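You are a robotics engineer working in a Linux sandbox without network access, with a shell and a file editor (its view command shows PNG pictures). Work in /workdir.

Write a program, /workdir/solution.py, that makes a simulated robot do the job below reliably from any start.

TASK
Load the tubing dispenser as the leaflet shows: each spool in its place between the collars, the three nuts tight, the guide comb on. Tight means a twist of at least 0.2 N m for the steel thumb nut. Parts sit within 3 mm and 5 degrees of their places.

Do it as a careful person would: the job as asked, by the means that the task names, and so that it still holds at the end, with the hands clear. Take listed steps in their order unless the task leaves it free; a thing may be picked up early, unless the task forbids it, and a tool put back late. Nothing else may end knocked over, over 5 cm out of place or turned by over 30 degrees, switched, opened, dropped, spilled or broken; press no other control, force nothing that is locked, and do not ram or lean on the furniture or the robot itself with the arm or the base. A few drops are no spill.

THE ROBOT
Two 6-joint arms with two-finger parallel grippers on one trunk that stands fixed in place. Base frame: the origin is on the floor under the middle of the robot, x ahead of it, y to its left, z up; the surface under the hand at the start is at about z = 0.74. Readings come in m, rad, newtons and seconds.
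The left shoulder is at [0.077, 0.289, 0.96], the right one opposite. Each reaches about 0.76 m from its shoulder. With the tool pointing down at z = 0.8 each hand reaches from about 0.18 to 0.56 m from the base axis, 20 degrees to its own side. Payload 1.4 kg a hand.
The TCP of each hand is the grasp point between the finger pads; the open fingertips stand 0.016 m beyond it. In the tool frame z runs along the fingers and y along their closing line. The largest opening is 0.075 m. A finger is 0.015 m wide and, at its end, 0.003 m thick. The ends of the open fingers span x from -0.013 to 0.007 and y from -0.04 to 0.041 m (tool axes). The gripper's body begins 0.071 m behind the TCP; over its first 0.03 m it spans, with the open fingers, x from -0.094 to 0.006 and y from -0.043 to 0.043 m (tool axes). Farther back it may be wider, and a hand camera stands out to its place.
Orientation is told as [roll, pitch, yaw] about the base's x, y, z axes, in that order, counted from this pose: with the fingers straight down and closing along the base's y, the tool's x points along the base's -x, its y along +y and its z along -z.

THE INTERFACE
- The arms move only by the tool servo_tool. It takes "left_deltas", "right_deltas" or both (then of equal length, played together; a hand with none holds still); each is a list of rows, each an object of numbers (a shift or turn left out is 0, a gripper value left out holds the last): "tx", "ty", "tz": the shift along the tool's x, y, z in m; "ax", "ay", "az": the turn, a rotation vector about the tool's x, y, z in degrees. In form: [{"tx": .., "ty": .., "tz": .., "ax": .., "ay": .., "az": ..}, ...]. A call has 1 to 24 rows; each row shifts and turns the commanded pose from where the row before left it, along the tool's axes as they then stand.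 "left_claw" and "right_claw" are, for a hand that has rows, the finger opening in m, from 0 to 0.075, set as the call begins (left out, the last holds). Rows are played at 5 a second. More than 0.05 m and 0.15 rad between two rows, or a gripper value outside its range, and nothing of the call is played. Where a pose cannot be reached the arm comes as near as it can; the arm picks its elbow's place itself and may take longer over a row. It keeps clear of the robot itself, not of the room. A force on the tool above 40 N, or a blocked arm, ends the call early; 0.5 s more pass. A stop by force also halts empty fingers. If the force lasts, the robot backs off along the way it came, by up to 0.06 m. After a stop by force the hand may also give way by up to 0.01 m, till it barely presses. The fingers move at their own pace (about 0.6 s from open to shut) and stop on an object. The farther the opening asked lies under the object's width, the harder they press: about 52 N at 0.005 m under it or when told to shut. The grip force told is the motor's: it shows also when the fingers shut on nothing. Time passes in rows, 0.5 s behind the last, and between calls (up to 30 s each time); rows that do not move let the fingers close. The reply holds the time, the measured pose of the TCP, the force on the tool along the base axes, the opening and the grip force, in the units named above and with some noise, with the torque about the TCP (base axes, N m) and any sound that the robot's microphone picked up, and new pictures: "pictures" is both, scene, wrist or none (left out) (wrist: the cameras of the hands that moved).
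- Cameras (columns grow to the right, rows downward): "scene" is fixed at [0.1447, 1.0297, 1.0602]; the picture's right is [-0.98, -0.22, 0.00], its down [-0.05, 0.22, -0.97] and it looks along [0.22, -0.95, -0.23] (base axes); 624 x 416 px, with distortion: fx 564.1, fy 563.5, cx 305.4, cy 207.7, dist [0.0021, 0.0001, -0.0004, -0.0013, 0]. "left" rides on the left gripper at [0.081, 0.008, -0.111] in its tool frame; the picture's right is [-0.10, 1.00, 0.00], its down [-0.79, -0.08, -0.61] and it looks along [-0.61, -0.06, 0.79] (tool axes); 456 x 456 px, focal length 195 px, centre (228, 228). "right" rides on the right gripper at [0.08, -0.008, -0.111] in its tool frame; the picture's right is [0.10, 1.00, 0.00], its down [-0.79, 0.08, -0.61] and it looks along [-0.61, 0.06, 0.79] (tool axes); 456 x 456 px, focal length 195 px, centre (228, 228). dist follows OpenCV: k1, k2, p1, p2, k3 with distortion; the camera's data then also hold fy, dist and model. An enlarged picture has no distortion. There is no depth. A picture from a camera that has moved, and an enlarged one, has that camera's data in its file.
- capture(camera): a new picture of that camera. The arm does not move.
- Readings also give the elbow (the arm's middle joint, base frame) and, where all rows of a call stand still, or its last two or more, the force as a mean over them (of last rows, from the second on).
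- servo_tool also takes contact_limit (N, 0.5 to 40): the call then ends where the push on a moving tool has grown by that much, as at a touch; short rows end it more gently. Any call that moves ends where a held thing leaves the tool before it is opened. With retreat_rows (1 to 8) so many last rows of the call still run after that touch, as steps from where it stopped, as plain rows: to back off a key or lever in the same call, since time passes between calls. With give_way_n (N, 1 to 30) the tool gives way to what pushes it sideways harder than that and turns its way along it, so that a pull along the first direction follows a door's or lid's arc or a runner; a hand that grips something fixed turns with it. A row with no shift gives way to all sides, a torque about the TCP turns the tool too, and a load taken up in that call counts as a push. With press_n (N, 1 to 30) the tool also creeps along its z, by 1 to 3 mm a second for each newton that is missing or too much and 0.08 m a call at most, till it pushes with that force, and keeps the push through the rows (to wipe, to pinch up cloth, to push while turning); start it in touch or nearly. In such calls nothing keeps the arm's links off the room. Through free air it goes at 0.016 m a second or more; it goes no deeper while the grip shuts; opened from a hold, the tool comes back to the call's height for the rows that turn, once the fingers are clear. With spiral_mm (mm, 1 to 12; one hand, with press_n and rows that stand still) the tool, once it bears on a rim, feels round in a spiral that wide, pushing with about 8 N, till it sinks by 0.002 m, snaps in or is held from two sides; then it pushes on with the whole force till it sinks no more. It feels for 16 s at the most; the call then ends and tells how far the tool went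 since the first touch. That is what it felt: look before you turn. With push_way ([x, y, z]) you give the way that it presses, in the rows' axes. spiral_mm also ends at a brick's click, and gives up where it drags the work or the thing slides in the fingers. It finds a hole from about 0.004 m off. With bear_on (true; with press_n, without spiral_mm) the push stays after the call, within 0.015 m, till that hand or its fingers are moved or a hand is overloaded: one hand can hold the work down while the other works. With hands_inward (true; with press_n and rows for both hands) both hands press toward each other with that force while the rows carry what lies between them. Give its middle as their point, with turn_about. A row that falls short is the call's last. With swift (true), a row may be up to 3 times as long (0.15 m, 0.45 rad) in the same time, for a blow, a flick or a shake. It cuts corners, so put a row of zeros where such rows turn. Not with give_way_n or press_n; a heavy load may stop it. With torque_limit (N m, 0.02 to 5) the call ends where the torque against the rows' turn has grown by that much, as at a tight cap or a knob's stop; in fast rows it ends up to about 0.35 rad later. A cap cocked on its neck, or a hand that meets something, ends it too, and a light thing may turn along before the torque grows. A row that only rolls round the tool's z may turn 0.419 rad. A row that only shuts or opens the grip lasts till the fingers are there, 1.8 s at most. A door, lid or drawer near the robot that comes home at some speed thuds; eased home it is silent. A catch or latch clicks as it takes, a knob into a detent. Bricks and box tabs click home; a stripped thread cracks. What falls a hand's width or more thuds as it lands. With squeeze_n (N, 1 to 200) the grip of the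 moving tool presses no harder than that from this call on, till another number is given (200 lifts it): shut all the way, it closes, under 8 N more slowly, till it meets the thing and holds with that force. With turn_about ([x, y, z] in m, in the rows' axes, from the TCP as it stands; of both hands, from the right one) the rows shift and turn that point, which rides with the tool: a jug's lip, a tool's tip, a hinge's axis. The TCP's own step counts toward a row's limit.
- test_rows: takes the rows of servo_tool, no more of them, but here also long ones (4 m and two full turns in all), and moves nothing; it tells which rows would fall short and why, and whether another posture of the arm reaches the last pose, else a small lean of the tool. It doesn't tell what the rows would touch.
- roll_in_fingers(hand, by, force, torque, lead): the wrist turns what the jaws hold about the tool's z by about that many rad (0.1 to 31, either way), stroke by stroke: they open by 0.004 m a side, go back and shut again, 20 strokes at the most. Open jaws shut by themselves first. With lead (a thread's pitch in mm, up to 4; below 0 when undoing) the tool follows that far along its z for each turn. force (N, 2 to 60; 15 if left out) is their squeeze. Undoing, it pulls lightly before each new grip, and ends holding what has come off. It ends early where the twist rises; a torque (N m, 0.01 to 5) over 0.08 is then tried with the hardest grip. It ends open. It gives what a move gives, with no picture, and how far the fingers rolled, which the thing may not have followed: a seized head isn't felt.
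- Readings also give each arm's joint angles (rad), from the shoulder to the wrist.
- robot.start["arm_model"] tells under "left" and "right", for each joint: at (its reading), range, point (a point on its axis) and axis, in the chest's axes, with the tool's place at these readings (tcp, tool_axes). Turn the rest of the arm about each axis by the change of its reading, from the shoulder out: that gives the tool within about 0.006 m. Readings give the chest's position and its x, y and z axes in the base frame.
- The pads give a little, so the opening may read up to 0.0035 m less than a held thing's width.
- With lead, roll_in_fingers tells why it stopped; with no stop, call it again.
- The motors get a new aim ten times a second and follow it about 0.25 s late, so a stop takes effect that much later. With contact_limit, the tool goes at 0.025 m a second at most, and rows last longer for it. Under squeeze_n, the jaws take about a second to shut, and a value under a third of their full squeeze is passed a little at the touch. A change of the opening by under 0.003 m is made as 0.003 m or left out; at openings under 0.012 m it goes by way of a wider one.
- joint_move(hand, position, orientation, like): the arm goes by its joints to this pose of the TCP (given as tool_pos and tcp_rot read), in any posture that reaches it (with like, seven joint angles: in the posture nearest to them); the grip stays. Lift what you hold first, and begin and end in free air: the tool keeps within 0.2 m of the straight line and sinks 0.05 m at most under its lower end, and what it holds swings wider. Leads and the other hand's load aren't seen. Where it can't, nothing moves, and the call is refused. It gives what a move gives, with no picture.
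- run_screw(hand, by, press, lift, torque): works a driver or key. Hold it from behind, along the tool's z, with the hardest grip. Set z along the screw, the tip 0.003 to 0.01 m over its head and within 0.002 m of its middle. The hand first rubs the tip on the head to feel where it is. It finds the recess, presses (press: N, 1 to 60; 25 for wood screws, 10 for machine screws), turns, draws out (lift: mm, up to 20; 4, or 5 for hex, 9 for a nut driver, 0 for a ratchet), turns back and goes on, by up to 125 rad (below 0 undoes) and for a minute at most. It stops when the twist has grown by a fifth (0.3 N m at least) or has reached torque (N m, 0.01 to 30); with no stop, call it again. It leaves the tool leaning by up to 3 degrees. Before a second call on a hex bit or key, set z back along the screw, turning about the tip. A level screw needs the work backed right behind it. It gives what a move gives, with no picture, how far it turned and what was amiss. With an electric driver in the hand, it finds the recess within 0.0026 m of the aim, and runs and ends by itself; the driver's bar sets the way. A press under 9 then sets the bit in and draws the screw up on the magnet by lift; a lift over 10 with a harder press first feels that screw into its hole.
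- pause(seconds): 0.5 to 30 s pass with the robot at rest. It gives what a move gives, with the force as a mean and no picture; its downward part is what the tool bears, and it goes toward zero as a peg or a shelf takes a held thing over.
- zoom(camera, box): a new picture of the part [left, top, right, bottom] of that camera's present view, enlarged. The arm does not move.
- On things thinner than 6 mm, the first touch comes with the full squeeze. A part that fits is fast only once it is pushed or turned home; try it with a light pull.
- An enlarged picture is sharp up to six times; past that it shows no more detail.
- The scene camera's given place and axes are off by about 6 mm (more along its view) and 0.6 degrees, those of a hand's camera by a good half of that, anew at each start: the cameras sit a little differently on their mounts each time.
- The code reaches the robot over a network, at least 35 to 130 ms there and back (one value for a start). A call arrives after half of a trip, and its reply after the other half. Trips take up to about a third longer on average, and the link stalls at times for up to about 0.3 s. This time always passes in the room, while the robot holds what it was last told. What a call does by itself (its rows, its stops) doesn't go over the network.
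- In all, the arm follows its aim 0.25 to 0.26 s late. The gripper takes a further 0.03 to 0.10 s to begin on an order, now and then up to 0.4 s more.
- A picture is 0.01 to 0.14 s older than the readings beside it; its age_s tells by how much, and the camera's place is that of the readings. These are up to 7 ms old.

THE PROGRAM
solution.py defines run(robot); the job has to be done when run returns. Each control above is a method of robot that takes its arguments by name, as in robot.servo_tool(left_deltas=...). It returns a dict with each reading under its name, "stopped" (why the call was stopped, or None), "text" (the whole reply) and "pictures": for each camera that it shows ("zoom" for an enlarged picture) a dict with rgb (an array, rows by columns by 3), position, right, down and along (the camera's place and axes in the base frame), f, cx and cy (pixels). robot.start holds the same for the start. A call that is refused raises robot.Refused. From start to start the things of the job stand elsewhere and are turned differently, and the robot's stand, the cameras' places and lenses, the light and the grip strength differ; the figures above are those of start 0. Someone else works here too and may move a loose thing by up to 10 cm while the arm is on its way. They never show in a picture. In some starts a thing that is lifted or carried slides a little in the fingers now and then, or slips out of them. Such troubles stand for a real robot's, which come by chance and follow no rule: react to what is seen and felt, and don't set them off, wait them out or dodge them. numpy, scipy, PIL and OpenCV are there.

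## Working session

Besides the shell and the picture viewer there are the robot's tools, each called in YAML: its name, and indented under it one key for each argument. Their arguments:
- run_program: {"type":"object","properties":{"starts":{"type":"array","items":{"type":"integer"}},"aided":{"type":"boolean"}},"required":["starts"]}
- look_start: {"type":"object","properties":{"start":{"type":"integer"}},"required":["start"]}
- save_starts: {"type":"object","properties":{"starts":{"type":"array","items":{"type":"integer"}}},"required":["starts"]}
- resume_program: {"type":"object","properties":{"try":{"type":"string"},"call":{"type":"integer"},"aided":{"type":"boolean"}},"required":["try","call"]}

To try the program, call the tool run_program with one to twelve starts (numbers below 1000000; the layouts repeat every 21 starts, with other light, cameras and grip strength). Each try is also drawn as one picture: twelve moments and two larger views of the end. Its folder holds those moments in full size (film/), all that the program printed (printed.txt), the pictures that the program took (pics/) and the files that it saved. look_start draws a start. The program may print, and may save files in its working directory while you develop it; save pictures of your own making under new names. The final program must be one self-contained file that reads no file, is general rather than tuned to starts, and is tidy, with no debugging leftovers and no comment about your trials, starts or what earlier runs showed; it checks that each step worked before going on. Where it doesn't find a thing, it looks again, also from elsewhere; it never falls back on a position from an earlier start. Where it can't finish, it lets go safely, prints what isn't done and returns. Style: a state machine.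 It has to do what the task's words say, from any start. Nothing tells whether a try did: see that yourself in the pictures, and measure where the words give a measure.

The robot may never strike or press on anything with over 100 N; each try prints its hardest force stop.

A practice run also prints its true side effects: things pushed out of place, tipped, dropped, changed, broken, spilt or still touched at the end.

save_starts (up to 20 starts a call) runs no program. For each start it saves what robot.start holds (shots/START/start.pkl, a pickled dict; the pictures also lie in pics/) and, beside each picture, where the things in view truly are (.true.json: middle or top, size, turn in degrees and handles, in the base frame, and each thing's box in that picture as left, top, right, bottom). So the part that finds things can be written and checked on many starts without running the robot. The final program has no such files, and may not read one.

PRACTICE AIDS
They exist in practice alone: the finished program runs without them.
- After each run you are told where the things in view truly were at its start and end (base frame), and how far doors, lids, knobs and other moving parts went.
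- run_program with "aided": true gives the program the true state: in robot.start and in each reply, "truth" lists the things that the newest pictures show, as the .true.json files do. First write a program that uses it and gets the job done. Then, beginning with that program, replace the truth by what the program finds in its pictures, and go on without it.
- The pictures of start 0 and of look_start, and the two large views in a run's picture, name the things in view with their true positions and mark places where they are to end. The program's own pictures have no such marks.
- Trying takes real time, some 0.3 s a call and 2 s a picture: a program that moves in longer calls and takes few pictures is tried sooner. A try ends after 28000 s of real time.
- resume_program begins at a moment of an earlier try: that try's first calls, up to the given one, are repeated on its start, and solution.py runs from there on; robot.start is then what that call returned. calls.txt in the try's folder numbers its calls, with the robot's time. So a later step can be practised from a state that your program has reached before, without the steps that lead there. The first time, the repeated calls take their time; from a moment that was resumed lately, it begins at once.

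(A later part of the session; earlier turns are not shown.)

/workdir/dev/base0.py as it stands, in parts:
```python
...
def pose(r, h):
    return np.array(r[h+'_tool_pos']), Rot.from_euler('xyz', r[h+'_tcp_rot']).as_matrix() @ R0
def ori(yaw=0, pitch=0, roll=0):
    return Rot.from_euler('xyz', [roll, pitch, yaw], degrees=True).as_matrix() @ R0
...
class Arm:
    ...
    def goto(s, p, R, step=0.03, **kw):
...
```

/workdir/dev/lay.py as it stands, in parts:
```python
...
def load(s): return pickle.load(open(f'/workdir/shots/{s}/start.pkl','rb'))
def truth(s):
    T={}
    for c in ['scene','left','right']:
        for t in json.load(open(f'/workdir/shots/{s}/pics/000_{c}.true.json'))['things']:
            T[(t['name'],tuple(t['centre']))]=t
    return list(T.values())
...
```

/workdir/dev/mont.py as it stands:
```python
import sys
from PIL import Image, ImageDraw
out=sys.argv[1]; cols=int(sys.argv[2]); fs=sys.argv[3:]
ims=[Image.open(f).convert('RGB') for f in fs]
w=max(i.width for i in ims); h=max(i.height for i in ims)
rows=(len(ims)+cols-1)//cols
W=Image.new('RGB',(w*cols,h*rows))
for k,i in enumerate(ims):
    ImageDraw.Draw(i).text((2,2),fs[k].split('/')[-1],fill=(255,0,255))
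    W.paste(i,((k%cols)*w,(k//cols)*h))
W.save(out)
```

View /workdir/tmp/o1.png

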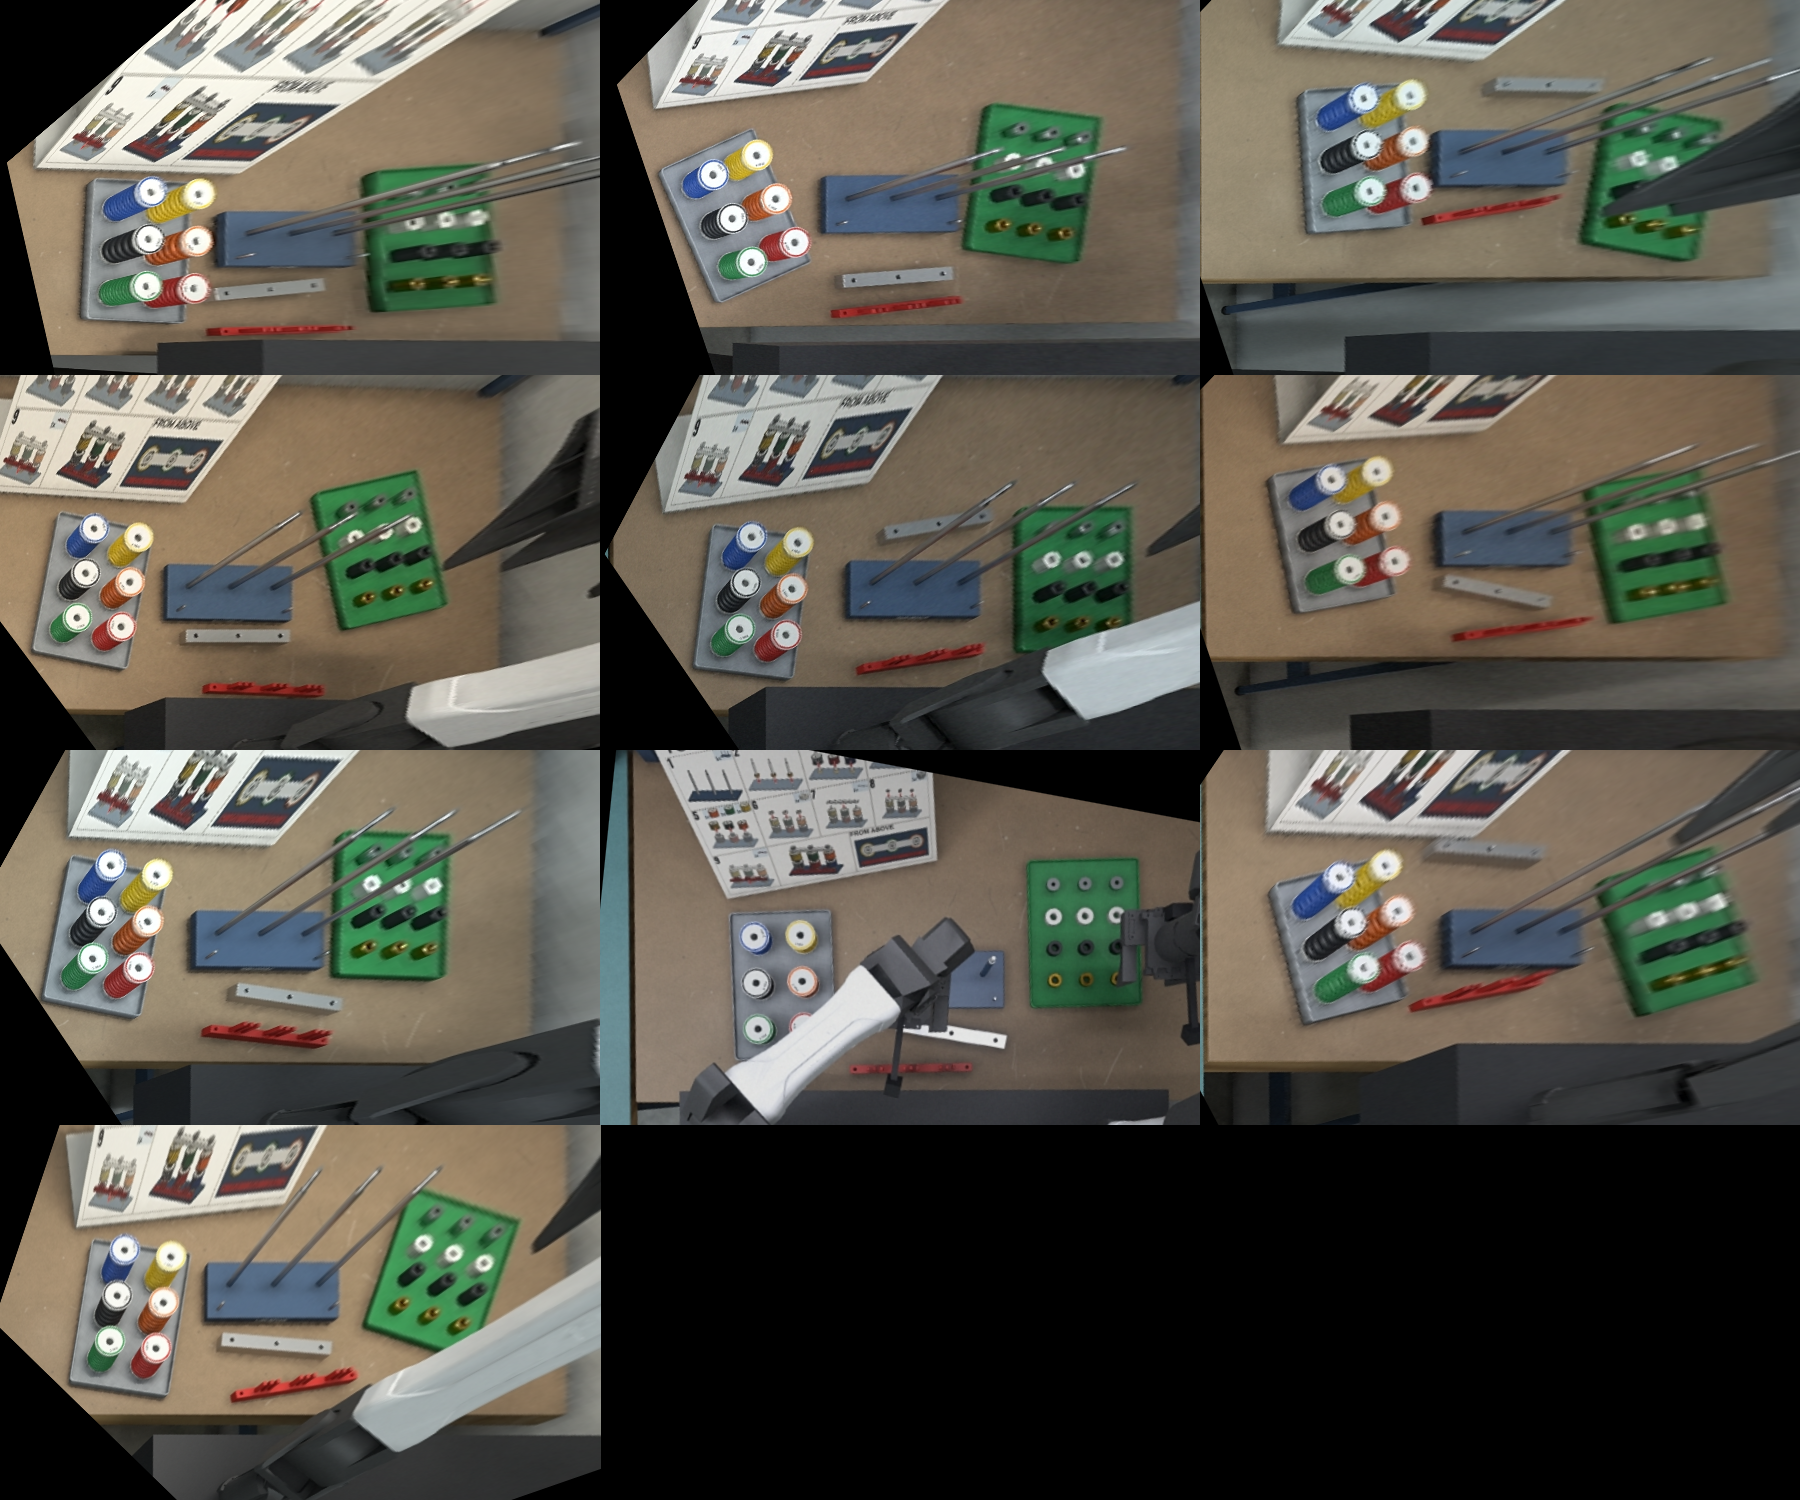

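```bash
cd /workdir; cat > dev/util.py <<'EOF'
import json, numpy as np
from PIL import Image
def loadpic(path):
    path=path.replace('.png','')
    d=json.load(open(path+'.json'))
    d={k:(np.array(v) if isinstance(v,list) else v) for k,v in d.items()}
    d['rgb']=np.array(Image.open(path+'.png').convert('RGB'))
    return d
def ray(p,u,v):
    d=p['along']+p['right']*(u-p['cx'])/p['f']+p['down']*(v-p['cy'])/p['f']
    return d
def onz(p,u,v,z):
    d=ray(p,u,v); return p['position']+d*(z-p['position'][2])/d[2]
def above(p,u,v,xy):
    d=ray(p,u,v); t=np.dot(np.array(xy[:2])-p['position'][:2],d[:2])/np.dot(d[:2],d[:2]); return p['position']+d*t
EOF
python3 - <<'EOF'
import sys; sys.path.insert(0,'dev')
from util import *
np.set_printoptions(precision=4,suppress=True)
p=loadpic('runs/004_start0/pics/019_zoom'); q=loadpic('runs/004_start0/pics/018_zoom'); c=loadpic('runs/004_start0/pics/022_zoom')
print({k:v for k,v in p.items() if k!='rgb'})
print({k:v for k,v in q.items() if k!='rgb'})
print('bar', [onz(c,u-624,v-414,0.752) for u,v in [(866,485),(944,487),(914,722),(817,719),(901,503),(887,590),(870,693)]])
for z in (0.752,0.754):
    print([onz(p,u,v,z) for u,v in [(49,362),(386,386),(522,167),(252,151)]])
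    F=[onz(p,u,v,z) for u,v in [(219,327),(283,249),(339,182)]]
    print('feet',F)
    P=[onz(p,u,v,z) for u,v in [(351,361),(475,176)]]
    print('pins',P, above(p,351,324,P[0]), above(p,49,382,onz(p,49,362,z)))
    for f,t,s in zip(F,[(118,222),(251,123),(365,43)],[(119,342),(252,241),(365,150)]):
        dist=np.dot(f-q['position'],q['along'])
        print(above(q,*t,f),above(q,*s,f),dist/q['f'])
print('comb',[onz(c,u-624,v-414,0.752) for u,v in [(1126,729),(1187,731),(1213,476),(1164,474),(1158,717)]])
EOF
```

```text
{'position': array([0.1447, 1.0297, 1.0602]), 'right': array([-0.9752, -0.2214,  0.    ]), 'down': array([-0.0506,  0.2227, -0.9736]), 'along': array([ 0.2156, -0.9494, -0.2283]), 'f': 2912.7, 'cx': 339.7, 'cy': 39.8, 'age_s': 0.021}
{'position': array([0.1447, 1.0297, 1.0602]), 'right': array([-0.9752, -0.2214,  0.    ]), 'down': array([-0.0506,  0.2227, -0.9736]), 'along': array([ 0.2156, -0.9494, -0.2283]), 'f': 5825.4, 'cx': 367.5, 'cy': 441.8, 'age_s': 0.038}
bar [array([0.2931, 0.009 , 0.752 ]), array([0.2683, 0.0057, 0.752 ]), array([0.249 , 0.2181, 0.752 ]), array([0.2739, 0.2215, 0.752 ]), array([0.2794, 0.0262, 0.752 ]), array([0.2713, 0.1129, 0.752 ]), array([0.2634, 0.1993, 0.752 ])]
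[array([0.4266, 0.2017, 0.752 ]), array([0.3186, 0.1997, 0.752 ]), array([ 0.3181, -0.0555,  0.752 ]), array([ 0.4268, -0.0549,  0.752 ])]
feet [array([0.3833, 0.157 , 0.752 ]), array([0.3834, 0.0695, 0.752 ]), array([ 0.3831, -0.0189,  0.752 ])]
pins [array([0.3341, 0.1797, 0.752 ]), array([ 0.3337, -0.0387,  0.752 ])] [0.3341 0.1797 0.7643] [0.4267 0.2018 0.7454]
[0.3833 0.157  0.8839] [0.3833 0.157  0.8645] 0.00016313353751949908
[0.3833 0.0695 0.8846] [0.3832 0.0695 0.8639] 0.00017739547430809633
[ 0.3833 -0.0189  0.8845] [ 0.3833 -0.0189  0.8642] 0.0001917987274957023
[array([0.4248, 0.2071, 0.754 ]), array([0.3174, 0.2051, 0.754 ]), array([ 0.317 , -0.0484,  0.754 ]), array([ 0.425 , -0.0479,  0.754 ])]
feet [array([0.3817, 0.1627, 0.754 ]), array([0.3818, 0.0758, 0.754 ]), array([ 0.3816, -0.0121,  0.754 ])]
pins [array([0.3328, 0.1853, 0.754 ]), array([ 0.3325, -0.0318,  0.754 ])] [0.3328 0.1853 0.7662] [0.4249 0.2071 0.7474]
[0.3817 0.1627 0.8851] [0.3818 0.1627 0.8658] 0.00016207491625071582
[0.3818 0.0758 0.8858] [0.3817 0.0757 0.8652] 0.00017624430315749215
[ 0.3817 -0.0121  0.8856] [ 0.3818 -0.0121  0.8655] 0.00019055408941980541
comb [array([0.195 , 0.2111, 0.752 ]), array([0.1796, 0.209 , 0.752 ]), array([ 0.1847, -0.026 ,  0.752 ]), array([ 0.2004, -0.0248,  0.752 ]), array([0.1876, 0.2004, 0.752 ])]
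```

```bash
cd /workdir; cat dev/base0.py > solution.py; cat >> solution.py <<'EOF'
def box(robot, p, half):
    c = robot.start['pictures']['scene']
    d = np.array(p)-c['position']; z = d@c['along']
    u, v = c['cx']+c['f']*(d@c['right'])/z, c['cy']+c['f']*(d@c['down'])/z
    w = c['f']*half/z
    return [int(max(0,u-1.5*w)), int(max(0,v-w)), int(min(624,u+1.5*w)), int(min(416,v+w))]
def run(robot):
    L, Rr = Arm(robot,'left'), Arm(robot,'right')
    Rr.goto([0.30,-0.40,0.97], ori())
    p = [0.33,0.45,0.88]
    L.goto([0.33,0.45,0.95], ori(0,0))
    for yaw in (0, 90, -80):
        L.goto(p, ori(yaw,0))
        q = pose(L.r,'left')[0]
        robot.zoom(camera='scene', box=box(robot, q+[0,0,0.09], 0.12))
        robot.zoom(camera='scene', box=box(robot, q+[0,0,0.01], 0.04))
        if yaw == 90:
            L.goto(p, ori(yaw,0), left_claw=0.0)
            robot.pause(seconds=1)
            robot.zoom(camera='scene', box=box(robot, q+[0,0,0.09], 0.12))
            robot.zoom(camera='scene', box=box(robot, q+[0,0,0.01], 0.04))
            robot.capture(camera='left')
            robot.zoom(camera='left', box=[178,170,278,270])
            L.goto(p, ori(yaw,0), left_claw=0.075)
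EOF
```

```text
(no output)
```

run_program:
  starts: [0]

```text
start 0: the program ran to its end; ended at 23 s after 19 calls; force stops 0; side effects: none; picture: runs/005_start0/film.png
truly, at the start (base frame, m): brass foot collar middle [0.287, -0.171, 0.75], turned -86.0 degrees; brass foot collar middle [0.291, -0.232, 0.75], turned -86.0 degrees; brass foot collar middle [0.295, -0.294, 0.75], turned -86.0 degrees; black tubing spool middle [0.357, 0.417, 0.762], turned -23.0 degrees; red tubing spool middle [0.265, 0.333, 0.762], turned 177.0 degrees; blue tubing spool middle [0.445, 0.413, 0.762], turned 17.0 degrees; black spacer middle [0.349, -0.166, 0.753], turned -86.0 degrees; black spacer middle [0.353, -0.228, 0.753], turned -86.0 degrees; black spacer middle [0.357, -0.29, 0.753], turned -86.0 degrees; yellow tubing spool middle [0.441, 0.325, 0.762], turned -103.0 degrees; green tubing spool middle [0.269, 0.421, 0.762], turned -63.0 degrees; orange tubing spool middle [0.353, 0.329, 0.762], turned -143.0 degrees; white brake collar middle [0.41, -0.162, 0.75], turned -86.0 degrees; white brake collar middle [0.415, -0.224, 0.75], turned -86.0 degrees; white brake collar middle [0.419, -0.286, 0.75], turned -86.0 degrees; top bar middle [0.276, 0.112, 0.746], turned 95.0 degrees
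truly, at the end (base frame, m): brass foot collar middle [0.287, -0.171, 0.75], turned -86.0 degrees; brass foot collar middle [0.291, -0.232, 0.75], turned -86.0 degrees; brass foot collar middle [0.295, -0.294, 0.75], turned -86.0 degrees; black tubing spool middle [0.357, 0.417, 0.762], turned -23.0 degrees; red tubing spool middle [0.265, 0.333, 0.762], turned 177.0 degrees; blue tubing spool middle [0.445, 0.413, 0.762], turned 17.0 degrees; black spacer middle [0.349, -0.166, 0.753], turned -86.0 degrees; black spacer middle [0.353, -0.228, 0.753], turned -86.0 degrees; black spacer middle [0.357, -0.29, 0.753], turned -86.0 degrees; yellow tubing spool middle [0.441, 0.325, 0.762], turned -103.0 degrees; green tubing spool middle [0.269, 0.421, 0.762], turned -63.0 degrees; orange tubing spool middle [0.353, 0.329, 0.762], turned -143.0 degrees; white brake collar middle [0.41, -0.162, 0.75], turned -86.0 degrees; white brake collar middle [0.415, -0.224, 0.75], turned -86.0 degrees; white brake collar middle [0.419, -0.286, 0.75], turned -86.0 degrees; top bar middle [0.276, 0.112, 0.746], turned 95.0 degrees
goto [ 0.3  -0.4   0.97] 2.6 [0.2966, -0.3974, 0.9709] [-0.007, -0.004, -0.003] [-2.1, 1.1, -1.1] [-0.03, -0.01, -0.03] [-0.332, 0.091, 0.0, 1.765, 1.281, 1.576, -0.328] 0.075 None
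goto [0.33 0.45 0.95] 5.9 [0.3278, 0.4522, 0.9491] [0.015, 0.002, 0.002] [-1.8, -1.0, -0.7] [0.05, -0.04, 0.05] [-0.447, 0.286, 0.0, 1.62, 1.23, 1.587, -0.445] 0.075 None
goto [0.33 0.45 0.88] 7.3 [0.3317, 0.4533, 0.8857] [0.016, -0.005, 0.0] [-0.5, -0.1, 0.4] [-0.01, 0.06, -0.03] [-0.447, 0.346, 0.0, 1.796, 0.986, 1.581, -0.447] 0.075 None
goto [0.33 0.45 0.88] 11.2 [0.3296, 0.4497, 0.8774] [0.016, 0.007, 1.562] [1.4, 0.5, 0.2] [-0.02, 0.04, -0.03] [-0.62, 0.316, 0.0, 1.876, 0.967, 1.574, 0.941] 0.075 None
goto [0.33 0.45 0.88] 13.0 [0.3288, 0.4497, 0.8768] [0.016, 0.007, 1.564] [0.2, 0.7, -0.7] [-0.02, 0.07, 0.02] [-0.623, 0.314, 0.0, 1.88, 0.963, 1.574, 0.941] 0.0 None
goto [0.33 0.45 0.88] 16.6 [0.3287, 0.4496, 0.8768] [0.016, 0.007, 1.564] [1.1, 1.1, -1.0] [0.02, 0.03, -0.03] [-0.623, 0.314, 0.0, 1.88, 0.963, 1.574, 0.941] 0.0745 None
goto [0.33 0.45 0.88] 23.1 [0.3299, 0.451, 0.8786] [-0.012, -0.002, -1.384] [1.5, 0.6, -0.7] [-0.02, 0.0, 0.04] [-0.368, 0.19, 0.0, 2.03, 0.934, 1.571, -1.752] 0.0745 None
```

```bash
cd /workdir; python3 dev/mont.py tmp/m.png 3 $(ls runs/005_start0/pics/*.png | grep -v 000_ )
```

```text
(no output)
```

View /workdir/tmp/m.png

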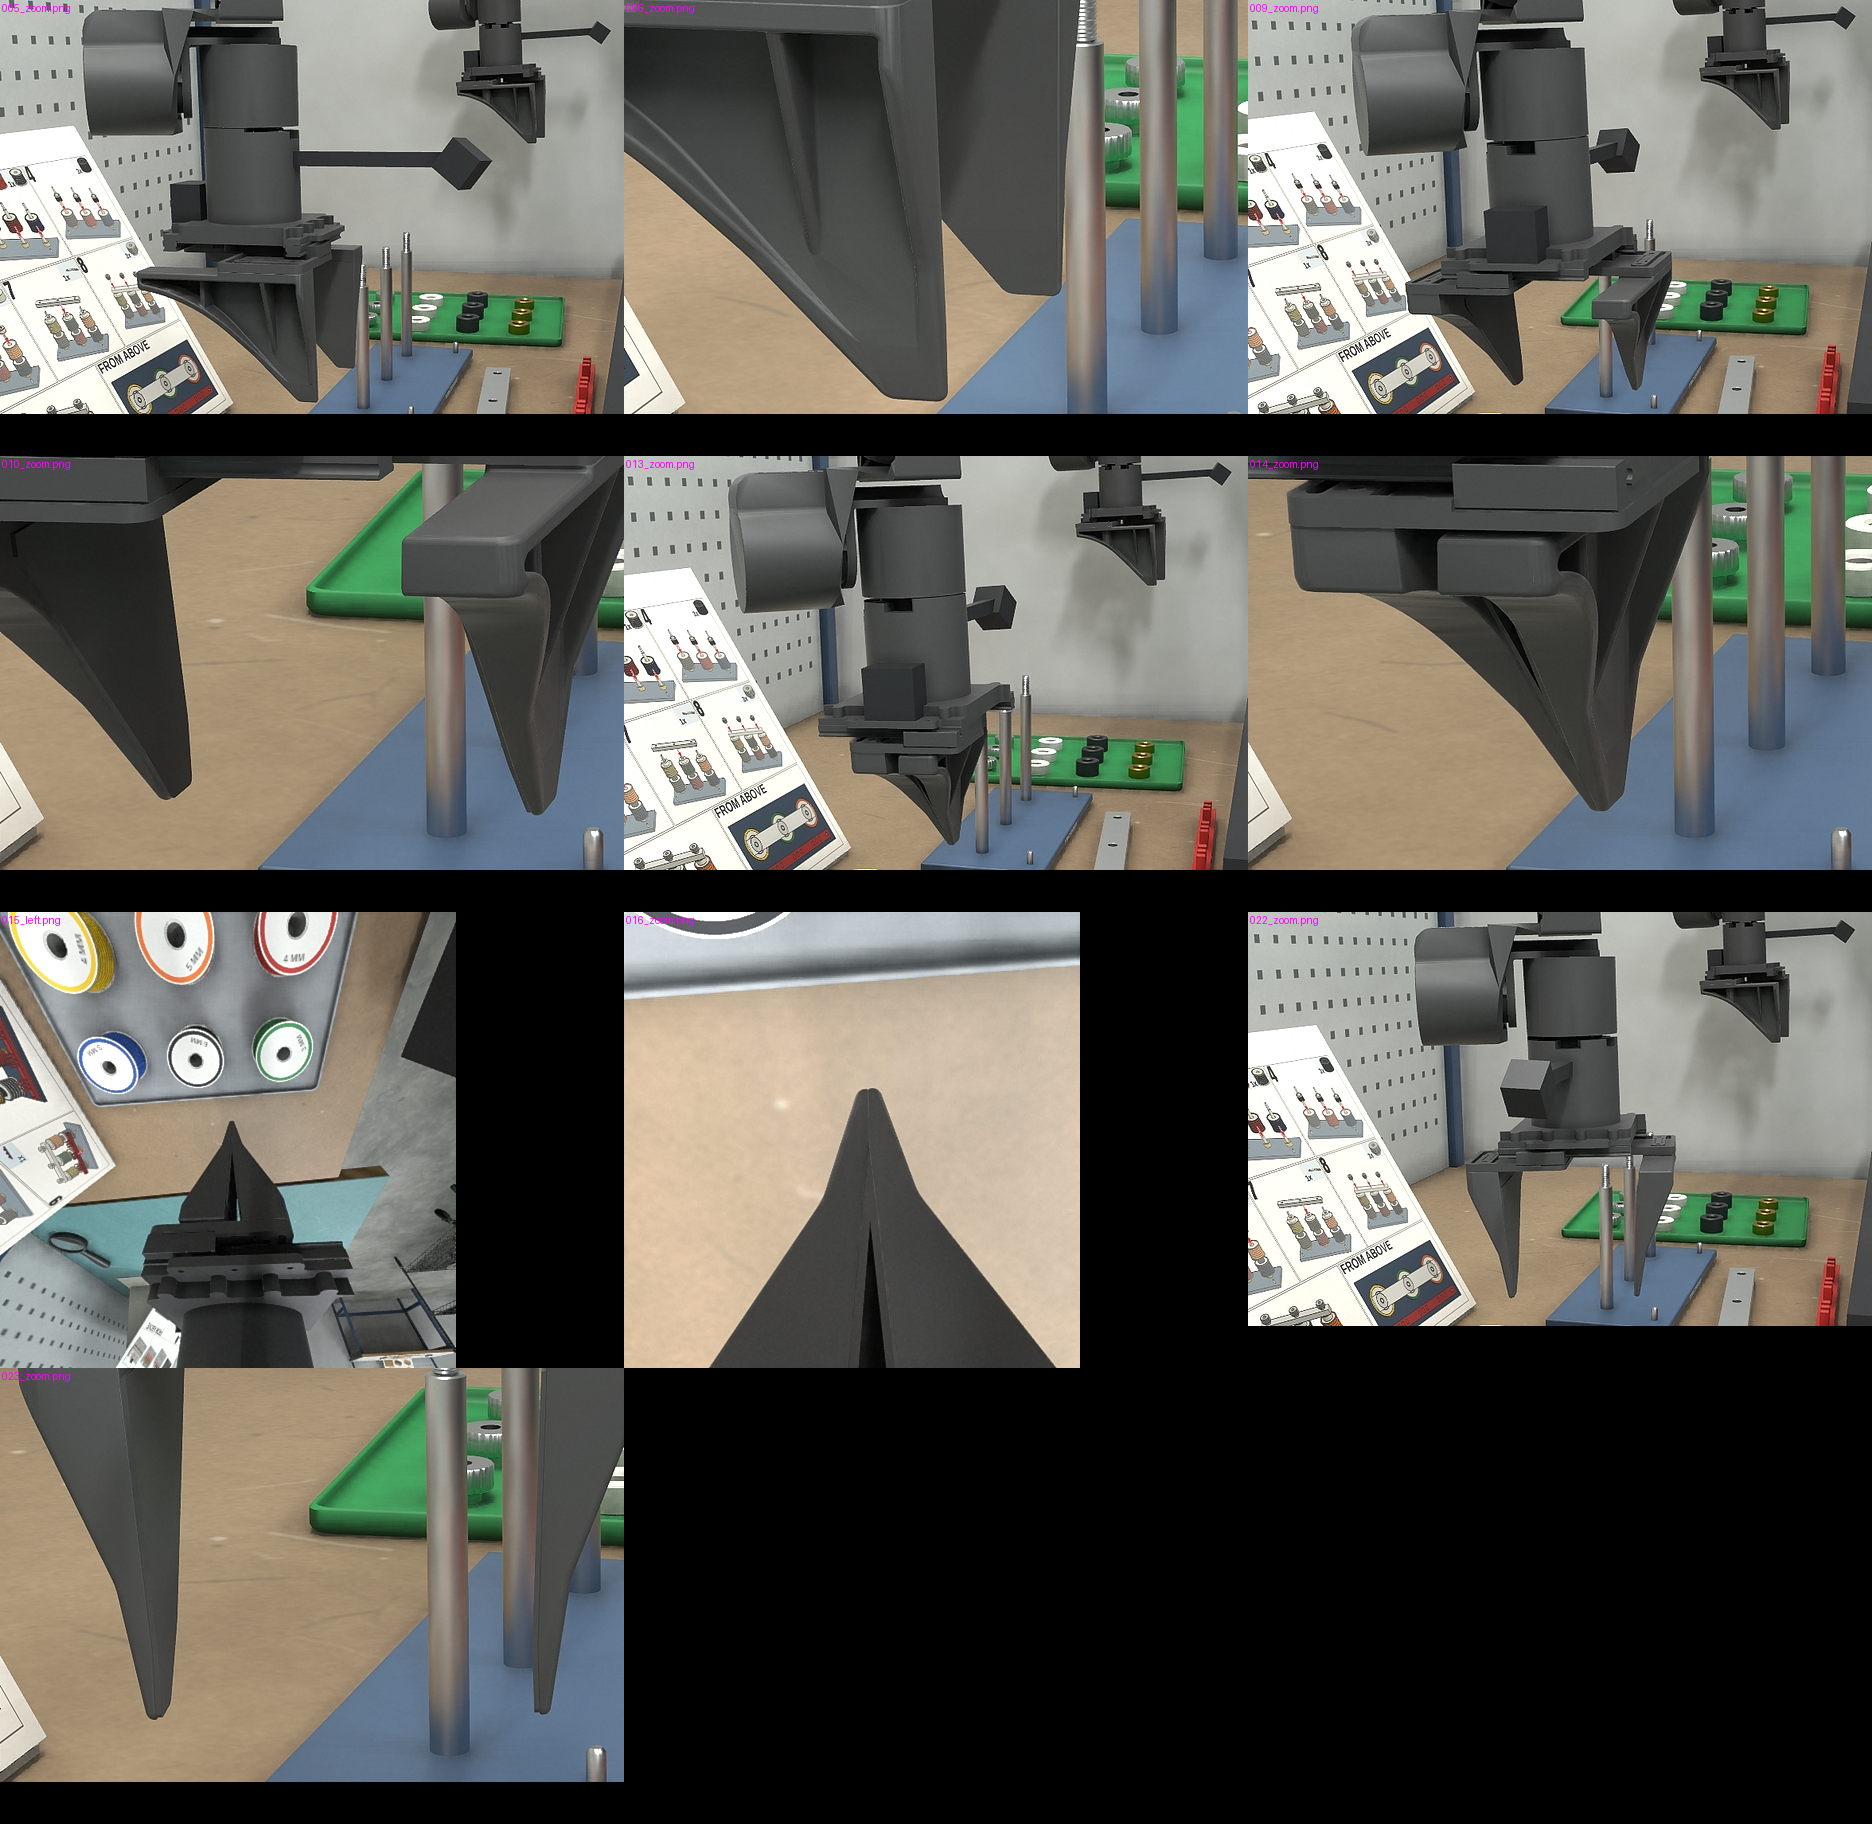

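```bash
cd /workdir; cat > dev/kin.py <<'EOF'
import numpy as np
from scipy.spatial.transform import Rotation as Rot
Z=np.array([0,0,1.])
R0=np.diag([-1.,1.,-1.])
LO=np.array([-2.583,-1.536,0.035,-1.536,0.035,-2.059]); HI=np.array([3.019,2.059,3.054,1.536,3.107,2.059])
L1,L2,L3,L4,BEND=0.02,0.264,0.2522,0.0741,0.2402
TCP=np.array([0.0439,0,0.1662])
def rot(v): return Rot.from_rotvec(v).as_matrix()
def grip(yaw,tilt,roll=0): # degrees; tilt>0: fingers point forward
    return rot(Z*np.radians(yaw))@rot([np.radians(roll),0,0])@rot([0,-np.radians(tilt),0])@R0
def fk(q,h,full=False):
    s=-1 if h=='left' else 1
    az=s*q[0]; u=np.array([np.cos(az),np.sin(az),0]); n=np.cross(Z,u)
    B=np.array([0.06,-s*0.3,0.96]); S=B+L1*u
    E=S+L2*(np.sin(q[1])*u+np.cos(q[1])*Z)
    a=q[1]+q[2]-BEND; J=E+L3*(np.sin(a)*u+np.cos(a)*Z)
    a=q[1]+q[2]+q[3]; d=np.sin(a)*u+np.cos(a)*Z; e=-np.cos(a)*u+np.sin(a)*Z
    W=J+L4*d
    R=rot(-s*e*(q[4]-np.pi/2))@np.stack([-e,n,d],1)@rot(Z*s*q[5])
    p=W+R@TCP
    if full: return p,R,np.array([B,S,E,J,W,W]),np.array([s*Z,n,n,n,-s*e,s*R[:,2]])
    return p,R
def ik(p,R,h):
    s=-1 if h=='left' else 1
    W=p-R@TCP-np.array([0.06,-s*0.3,0.96])
    az=np.arctan2(W[1],W[0]); u=np.array([np.cos(az),np.sin(az),0]); n=np.cross(Z,u)
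    z=R[:,2]
    a=np.arctan2(z@u,z[2])%(2*np.pi); d=np.sin(a)*u+np.cos(a)*Z; e=-np.cos(a)*u+np.sin(a)*Z
    b=np.arcsin(np.clip(z@n,-1,1))
    r,hh=W@u-L1-L4*np.sin(a),W[2]-L4*np.cos(a)
    D=np.hypot(r,hh); slack=L2+L3-D
    g=np.arccos(np.clip((D*D-L2*L2-L3*L3)/(2*L2*L3),-1,1))
    q2=np.arctan2(r,hh)-np.arctan2(L3*np.sin(g),L2+L3*np.cos(g))
    q4=g+BEND
    M=(rot(e*b)@np.stack([-e,n,d],1)).T@R
    q=np.array([s*az,q2,q4,a-q2-q4,np.pi/2-s*b,s*np.arctan2(M[1,0],M[0,0])])
    return q,slack
def margin(p,R,h):
    q,sl=ik(np.array(p,float),R,h)
    return min(sl,0.15*np.min(q-LO),0.15*np.min(HI-q))
EOF
cat > dev/reach.py <<'EOF'
import sys; sys.path.insert(0,'/workdir/dev')
from kin import *; from lay import *
np.set_printoptions(precision=4,suppress=True,linewidth=200)
for s in (0,5):
  d=load(s)
  for h in ('left','right'):
    q=np.delete(d['arm_model'][h]['at'],2); p,R=fk(q,h)
    print(p-d['arm_model'][h]['tcp'], np.abs(R.T-d['arm_model'][h]['tool_axes']).max(), ik(p,R,h)[0]-q)
B=pickle.load(open('tmp/bases.pkl','rb'))
B[7]=(0.393,-0.03,0,0.215,0.005)
def mintilt(h,xy,zs,m=0.02):
    az=np.degrees(np.arctan2(xy[1]-(0.3 if h=='left' else -0.3),xy[0]-0.06))
    for t in range(0,70,2):
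        if all(margin([*xy,z],grip(az,t),h)>m for z in zs): return t
    return 99
for s in range(20):
    bx,by=B[s][0]+0.011,B[s][1]-0.006
    T=truth(s)
    rods=[(bx,by+k*0.088) for k in (1,0,-1)]
    far=lambda w,h: max(mintilt(h,t['centre'][:2],[0.77,0.85]) for t in T if w in t['name'])
    print(s,'%.3f %.3f'%(bx,by),'right',[mintilt('right',r,[0.93,0.82]) for r in rods],'left',[mintilt('left',r,[0.95,0.82]) for r in rods],'pick white',far('white','right'),'spool',far('spool','left'))
EOF
python3 dev/reach.py
```

```text
[-0.    0.    0.96] 8.89128616349058e-05 [-0. -0.  0. -0.  0. -0.]
[0.0001 0.     0.9601] 6.290596769889696e-05 [ 0.  0. -0.  0.  0. -0.]
[0.   0.   0.96] 7.282507619372092e-05 [ 0. -0.  0. -0.  0.  0.]
[0.0001 0.     0.96  ] 6.0115386030292275e-05 [ 0.  0.  0. -0.  0.  0.]
0 0.383 0.076 right [32, 18, 4] left [0, 2, 10] pick white 0 spool 0
1 0.453 0.066 right [40, 26, 14] left [6, 12, 22] pick white 4 spool 0
2 0.545 0.048 right [52, 40, 30] left [24, 30, 40] pick white 4 spool 26
3 0.425 0.190 right [60, 42, 28] left [0, 0, 4] pick white 18 spool 12
4 0.433 0.020 right [30, 16, 6] left [6, 14, 26] pick white 0 spool 0
5 0.533 0.043 right [50, 38, 26] left [22, 30, 40] pick white 12 spool 28
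6 0.481 0.131 right [56, 40, 28] left [6, 10, 20] pick white 26 spool 22
7 0.404 -0.036 right [18, 4, 0] left [6, 16, 30] pick white 0 spool 0
8 0.483 0.022 right [38, 26, 16] left [12, 22, 34] pick white 8 spool 14
9 0.528 0.102 right [58, 44, 32] left [16, 22, 32] pick white 28 spool 18
10 0.438 0.040 right [34, 20, 8] left [4, 12, 24] pick white 16 spool 0
11 0.527 0.038 right [48, 36, 26] left [20, 28, 38] pick white 14 spool 30
12 0.493 0.065 right [46, 34, 22] left [12, 20, 30] pick white 24 spool 6
13 0.493 0.073 right [48, 34, 22] left [10, 18, 28] pick white 6 spool 12
14 0.539 0.078 right [56, 42, 32] left [20, 26, 36] pick white 30 spool 22
15 0.395 0.143 right [46, 30, 16] left [0, 0, 4] pick white 0 spool 0
16 0.589 -0.018 right [50, 40, 32] left [38, 46, 58] pick white 22 spool 38
17 0.496 0.009 right [38, 26, 16] left [16, 26, 38] pick white 20 spool 4
18 0.541 0.020 right [48, 36, 26] left [24, 34, 44] pick white 4 spool 24
19 0.488 0.181 right [68, 50, 36] left [6, 8, 16] pick white 26 spool 26
```

```bash
cd /workdir; cat dev/kin.py > dev/base1.py; cat >> dev/base1.py <<'EOF'
import time, pickle
def pose(r, h):
    return np.array(r[h+'_tool_pos']), Rot.from_euler('xyz', r[h+'_tcp_rot']).as_matrix() @ R0
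def joints(r,h): return np.delete(r[h+'_joint angles'],2)
class Arm:
    def __init__(s, robot, h):
        s.robot, s.h, s.r = robot, h, robot.start
        s.cmd = pose(s.r, h)
    def ok(s,p,R,m=0.01):
        p0,Ra=s.cmd; rv=Rot.from_matrix(Ra.T@R).as_rotvec()
        return all(margin(p0+(np.array(p)-p0)*t,Ra@rot(rv*t),s.h)>m for t in np.linspace(0.05,1,20))
    def goto(s, p, R, step=0.03, **kw):
        p0, Ra = s.cmd
        p = np.array(p, float)
        rv = Rot.from_matrix(Ra.T @ R).as_rotvec()
        n = int(max(1, np.ceil(np.linalg.norm(p-p0)/step), np.ceil(np.linalg.norm(rv)/0.12)))
        rows = []
        for i in range(n):
            Ri = Ra @ Rot.from_rotvec(rv*i/n).as_matrix()
            d = Ri.T @ (p-p0)/n
            a = np.degrees(rv/n)
            rows.append(dict(tx=d[0], ty=d[1], tz=d[2], ax=a[0], ay=a[1], az=a[2]))
        rows = [{k: float(v) for k, v in r.items()} for r in rows] + [{}]
        for i in range(0, len(rows), 24):
            s.r = s.robot.servo_tool(**{s.h+'_deltas': rows[i:i+24]}, **kw)
            if s.r['stopped']: print('STOP',s.r['stopped'])
        s.cmd = (p, R)
        return s.r
EOF
cat dev/base1.py > solution.py; cat >> solution.py <<'EOF'
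def run(robot):
    rng=np.random.default_rng(0)
    A={h:Arm(robot,h) for h in ('left','right')}
    T=robot.start['truth']
    bar=[t for t in T if t['name']=='top bar'][0]['centre']
    bx,by=(0.383,0.076) if bar[0]<0.3 else (0.589,-0.018)
    log=[]
    for h,o,sg in (('right','left',-1),('left','right',1)):
        A[o].goto([0.30,-sg*0.42,0.98],grip(0,0))
        a=A[h]; n=0
        while n<36:
            if n<22: p=np.array([bx+rng.uniform(-0.06,0.03),by+rng.uniform(-0.1,0.1),rng.uniform(0.925,0.97)])
            else:
                c=np.mean([t['centre'] for t in T if ('spool' in t['name'])==(h=='left') and t['name']!='top bar'],0)
                p=np.array([c[0]+rng.uniform(-0.03,0.06),c[1]+rng.uniform(-0.05,0.05),rng.uniform(0.82,0.92) if n>22 else 0.93])
            az=np.degrees(np.arctan2(p[1]-sg*0.3,p[0]-0.06))
            R=grip(az+rng.uniform(-50,50),rng.uniform(0,50 if n<22 else 35))
            if not a.ok(p,R): continue
            t0=time.time()
            r=a.goto(p,R)
            t1=time.time()
            c=robot.capture(camera=h)
            t2=time.time()
            log.append(dict(h=h,cmd=a.cmd,r={k:v for k,v in r.items() if k not in('pictures','truth')},pic=c['pictures'][h]))
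            print(h,n,np.round(ik(p,R,h)[0]-joints(r,h),3),r[h+'_force'],round(t1-t0,2),round(t2-t1,2))
            n+=1
        a.goto([a.cmd[0][0]-0.05,a.cmd[0][1],0.96],grip(0,25))
    pickle.dump(dict(log=log,truth=T,scene=robot.start['pictures']['scene']),open('data.pkl','wb'))
EOF
```

```text
(no output)
```

run_program:
  starts: [0,16]
  aided: true

```text
start 0: the program ran to its end; ended at 182 s after 148 calls; force stops 0; side effects: none; picture: runs/006_start0/film.png
truly, at the start (base frame, m): brass foot collar middle [0.287, -0.171, 0.75], turned -86.0 degrees; brass foot collar middle [0.291, -0.232, 0.75], turned -86.0 degrees; brass foot collar middle [0.295, -0.294, 0.75], turned -86.0 degrees; black tubing spool middle [0.357, 0.417, 0.762], turned -23.0 degrees; red tubing spool middle [0.265, 0.333, 0.762], turned 177.0 degrees; blue tubing spool middle [0.445, 0.413, 0.762], turned 17.0 degrees; black spacer middle [0.349, -0.166, 0.753], turned -86.0 degrees; black spacer middle [0.353, -0.228, 0.753], turned -86.0 degrees; black spacer middle [0.357, -0.29, 0.753], turned -86.0 degrees; yellow tubing spool middle [0.441, 0.325, 0.762], turned -103.0 degrees; green tubing spool middle [0.269, 0.421, 0.762], turned -63.0 degrees; orange tubing spool middle [0.353, 0.329, 0.762], turned -143.0 degrees; white brake collar middle [0.41, -0.162, 0.75], turned -86.0 degrees; white brake collar middle [0.415, -0.224, 0.75], turned -86.0 degrees; white brake collar middle [0.419, -0.286, 0.75], turned -86.0 degrees; top bar middle [0.276, 0.112, 0.746], turned 95.0 degrees
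truly, at the end (base frame, m): brass foot collar middle [0.287, -0.171, 0.75], turned -86.0 degrees; brass foot collar middle [0.291, -0.232, 0.75], turned -86.0 degrees; brass foot collar middle [0.295, -0.294, 0.75], turned -86.0 degrees; black tubing spool middle [0.357, 0.417, 0.762], turned -23.0 degrees; red tubing spool middle [0.265, 0.333, 0.762], turned 177.0 degrees; blue tubing spool middle [0.445, 0.413, 0.762], turned 17.0 degrees; black spacer middle [0.349, -0.166, 0.753], turned -86.0 degrees; black spacer middle [0.353, -0.228, 0.753], turned -86.0 degrees; black spacer middle [0.357, -0.29, 0.753], turned -86.0 degrees; yellow tubing spool middle [0.441, 0.325, 0.762], turned -103.0 degrees; green tubing spool middle [0.269, 0.421, 0.762], turned -63.0 degrees; orange tubing spool middle [0.353, 0.329, 0.762], turned -143.0 degrees; white brake collar middle [0.41, -0.162, 0.75], turned -86.0 degrees; white brake collar middle [0.415, -0.224, 0.75], turned -86.0 degrees; white brake collar middle [0.419, -0.286, 0.75], turned -86.0 degrees; top bar middle [0.276, 0.112, 0.746], turned 95.0 degrees
7  0.007  0.011] [0.1, -0.6, -0.1] 1.56 0.84
left 5 [ 0.006 -0.014 -0.005  0.006 -0.003 -0.008] [-0.3, 0.4, -1.2] 1.48 1.3
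left 6 [-0.01  -0.009  0.007 -0.006 -0.014 -0.001] [2.6, -1.2, 0.9] 0.73 0.64
left 7 [-0.004 -0.011  0.004 -0.003  0.007  0.007] [0.1, 0.4, 0.8] 1.05 0.77
left 8 [ 0.006  0.017 -0.015  0.01   0.007  0.009] [-1.9, 1.6, -1.3] 1.49 1.26
left 9 [-0.001 -0.016  0.013 -0.014 -0.007 -0.009] [2.8, -1.8, 0.7] 0.89 0.72
left 10 [ 0.005  0.005 -0.012  0.012 -0.007 -0.006] [-1.0, 0.5, 0.6] 1.18 0.84
left 11 [ 0.001 -0.009  0.006  0.007  0.014  0.012] [-0.7, 0.9, -1.3] 1.17 1.26
left 12 [-0.003  0.008 -0.006  0.013 -0.01  -0.009] [-1.6, 0.2, -0.6] 1.7 0.83
left 13 [-0.001  0.008 -0.007  0.008  0.007  0.009] [-0.3, 2.5, -0.6] 1.56 0.93
left 14 [ 0.005  0.011 -0.008  0.004 -0.01  -0.008] [-1.8, 1.7, -0.9] 1.38 0.67
left 15 [-0.001  0.009 -0.005  0.008 -0.009 -0.006] [-4.7, 3.9, -1.8] 1.24 0.8
left 16 [-0.005 -0.022  0.015 -0.003  0.003  0.006] [1.9, -1.8, 0.1] 1.54 1.28
left 17 [ 0.001 -0.022  0.007 -0.008  0.002 -0.013] [2.9, -0.8, 0.9] 0.93 0.82
left 18 [-0.005 -0.022  0.01   0.011 -0.009 -0.007] [1.8, -1.2, 0.4] 0.98 0.9
left 19 [ 0.002 -0.019  0.012 -0.006  0.006  0.01 ] [1.3, -1.1, 0.1] 0.66 0.85
left 20 [-0.002  0.009 -0.02   0.001  0.002  0.005] [-1.4, 1.8, -0.8] 1.01 1.2
left 21 [ 0.001  0.01  -0.013  0.015 -0.004 -0.003] [-4.0, 3.2, -0.3] 0.73 0.8
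left 22 [-0.003  0.009 -0.002  0.002 -0.014 -0.005] [-1.8, -1.1, -0.7] 1.92 0.89
left 23 [ 0.005 -0.005 -0.002 -0.002  0.009  0.007] [3.0, 0.6, -1.6] 1.1 1.27
left 24 [-0.007 -0.008 -0.004 -0.    -0.011 -0.014] [0.5, -0.7, -1.0] 0.72 1.02
left 25 [-0.003  0.02   0.006 -0.014 -0.011 -0.012] [-0.5, -0.2, 0.8] 0.74 0.83
left 26 [ 0.005  0.021 -0.015  0.001 -0.009 -0.003] [-1.9, -0.1, 0.4] 0.79 0.86
left 27 [ 0.001 -0.01   0.001  0.004 -0.012 -0.007] [0.6, -1.0, -0.5] 0.86 0.93
left 28 [-0.011 -0.018  0.008  0.    -0.014  0.   ] [2.1, 0.3, -0.4] 0.9 1.26
left 29 [-0.004 -0.006 -0.009  0.016  0.007  0.007] [-1.4, 0.1, -0.6] 0.91 0.74
left 30 [ 0.005  0.004 -0.003 -0.012  0.01   0.008] [-2.0, -0.5, -0.1] 1.02 0.93
left 31 [ 0.     0.005  0.003  0.006 -0.011 -0.006] [-2.3, -0.9, 0.4] 0.9 0.85
left 32 [ 0.002 -0.023  0.021 -0.015  0.002  0.004] [1.9, 0.6, -0.8] 0.81 0.8
left 33 [-0.004 -0.007  0.012  0.    -0.011 -0.011] [1.8, -0.4, 0.2] 2.03 1.38
left 34 [ 0.004  0.01  -0.01  -0.009  0.01   0.007] [-2.1, 0.0, -0.2] 1.32 0.85
left 35 [-0.006  0.006 -0.006  0.007  0.006  0.007] [-2.3, -0.3, -0.7] 0.84 0.81

start 16: the program ran to its end; ended at 152 s after 148 calls; force stops 0; side effects: none; picture: runs/006_start16/film.png
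truly, at the start (base frame, m): brass foot collar middle [0.437, -0.273, 0.75], turned -64.0 degrees; brass foot collar middle [0.464, -0.329, 0.75], turned -64.0 degrees; brass foot collar middle [0.491, -0.384, 0.75], turned -64.0 degrees; black tubing spool middle [0.577, 0.39, 0.762], turned -13.0 degrees; red tubing spool middle [0.5, 0.292, 0.762], turned -173.0 degrees; blue tubing spool middle [0.664, 0.4, 0.762], turned 27.0 degrees; black spacer middle [0.492, -0.246, 0.753], turned -64.0 degrees; black spacer middle [0.52, -0.301, 0.753], turned -64.0 degrees; black spacer middle [0.547, -0.357, 0.753], turned -64.0 degrees; yellow tubing spool middle [0.675, 0.313, 0.762], turned -93.0 degrees; green tubing spool middle [0.49, 0.38, 0.762], turned -53.0 degrees; orange tubing spool middle [0.587, 0.303, 0.762], turned -133.0 degrees; white brake collar middle [0.548, -0.219, 0.75], turned -64.0 degrees; white brake collar middle [0.575, -0.274, 0.75], turned -64.0 degrees; white brake collar middle [0.602, -0.33, 0.75], turned -64.0 degrees; top bar middle [0.47, 0.024, 0.746], turned -96.0 degrees
truly, at the end (base frame, m): brass foot collar middle [0.437, -0.273, 0.75], turned -64.0 degrees; brass foot collar middle [0.464, -0.329, 0.75], turned -64.0 degrees; brass foot collar middle [0.491, -0.384, 0.75], turned -64.0 degrees; black tubing spool middle [0.577, 0.39, 0.762], turned -13.0 degrees; red tubing spool middle [0.5, 0.292, 0.762], turned -173.0 degrees; blue tubing spool middle [0.664, 0.4, 0.762], turned 27.0 degrees; black spacer middle [0.492, -0.246, 0.753], turned -64.0 degrees; black spacer middle [0.52, -0.301, 0.753], turned -64.0 degrees; black spacer middle [0.547, -0.357, 0.753], turned -64.0 degrees; yellow tubing spool middle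 [0.675, 0.313, 0.762], turned -93.0 degrees; green tubing spool middle [0.49, 0.38, 0.762], turned -53.0 degrees; orange tubing spool middle [0.587, 0.303, 0.762], turned -133.0 degrees; white brake collar middle [0.548, -0.219, 0.75], turned -64.0 degrees; white brake collar middle [0.575, -0.274, 0.75], turned -64.0 degrees; white brake collar middle [0.602, -0.33, 0.75], turned -64.0 degrees; top bar middle [0.47, 0.024, 0.746], turned -96.0 degrees
 0.006] [-3.7, 2.4, -1.9] 1.01 0.98
left 5 [-0.005 -0.029  0.017  0.003 -0.007 -0.008] [1.9, -1.6, -0.8] 0.62 0.53
left 6 [ 0.005  0.02  -0.016  0.018  0.006  0.009] [-2.2, 2.5, -1.0] 0.84 0.62
left 7 [-0.003  0.003 -0.    -0.001 -0.007 -0.007] [-6.0, 3.2, -1.1] 0.97 0.6
left 8 [-0.004 -0.022  0.037 -0.02   0.007  0.002] [3.1, -2.5, 1.0] 0.84 0.45
left 9 [-0.005  0.021 -0.034  0.02  -0.005  0.007] [-5.0, 2.0, -1.6] 0.78 0.53
left 10 [ 0.002 -0.021  0.016 -0.022  0.009  0.004] [4.6, -1.6, 0.8] 0.85 0.58
left 11 [ 0.002 -0.007  0.007  0.001 -0.009 -0.006] [-1.3, 0.8, -1.5] 0.64 0.9
left 12 [-0.005 -0.023  0.011  0.004 -0.01  -0.003] [2.4, -1.1, 0.6] 1.0 0.61
left 13 [ 0.006 -0.018 -0.     0.001  0.011  0.008] [2.1, -0.6, -0.5] 1.05 0.68
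left 14 [-0.005  0.024 -0.029  0.02  -0.011 -0.006] [-7.1, 1.8, -2.4] 1.09 1.08
left 15 [ 0.007 -0.018  0.045 -0.021 -0.001  0.01 ] [3.8, -0.5, 1.0] 0.62 0.52
left 16 [ 0.005  0.014 -0.005  0.011  0.009  0.006] [-5.6, 3.6, -1.6] 1.36 0.67
left 17 [-0.003  0.013 -0.002  0.011 -0.008 -0.008] [-3.3, 1.8, -0.8] 1.22 1.08
left 18 [-0.003  0.014 -0.009  0.011 -0.005 -0.004] [-4.2, 1.5, -1.6] 1.25 0.76
left 19 [ 0.006  0.016 -0.007 -0.006  0.016  0.007] [-3.3, 2.9, -0.8] 0.87 0.66
left 20 [-0.005 -0.016 -0.003 -0.006  0.011  0.007] [1.5, -2.2, 0.5] 0.63 0.67
left 21 [-0.002 -0.019  0.015  0.01   0.01   0.006] [-1.2, 0.2, -0.3] 0.7 1.01
left 22 [-0.001  0.002  0.002  0.009 -0.009 -0.003] [-2.8, -0.6, 0.6] 1.32 0.94
left 23 [ 0.004  0.015 -0.025  0.02   0.01   0.003] [-7.3, -0.3, -0.3] 0.85 1.04
left 24 [ 0.005 -0.029  0.021 -0.013 -0.007 -0.001] [4.6, 0.5, 0.3] 0.82 0.9
left 25 [-0.003 -0.003  0.003  0.008 -0.009 -0.002] [-3.6, -0.7, -1.7] 0.98 0.68
left 26 [-0.006  0.022 -0.002  0.002 -0.009 -0.009] [-1.6, -0.1, 0.6] 0.93 0.82
left 27 [ 0.005  0.01  -0.005  0.01   0.009  0.008] [-1.9, 0.2, -0.4] 1.89 1.23
left 28 [-0.004  0.009  0.006  0.005 -0.013 -0.003] [-1.3, -0.9, 0.0] 1.01 0.78
left 29 [ 0.001  0.012 -0.001  0.011  0.004  0.007] [-4.1, 0.4, -0.5] 0.96 0.76
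left 30 [-0.003 -0.029  0.029 -0.027 -0.009 -0.006] [2.7, 0.0, 1.3] 0.67 0.82
left 31 [-0.005 -0.021  0.02  -0.019 -0.011 -0.005] [3.6, 0.0, -0.1] 0.65 0.71
left 32 [ 0.004 -0.021  0.006 -0.01  -0.007 -0.004] [-0.7, -0.6, -0.8] 0.84 0.94
left 33 [-0.001  0.013 -0.001  0.004  0.006  0.01 ] [-2.9, 0.2, -0.3] 0.94 0.77
left 34 [-0.003  0.013  0.002  0.005 -0.007 -0.003] [-3.3, -0.6, -1.6] 0.7 0.75
left 35 [ 0.004  0.013  0.004  0.    -0.01  -0.007] [-3.3, -1.6, -1.1] 1.51 0.83
```

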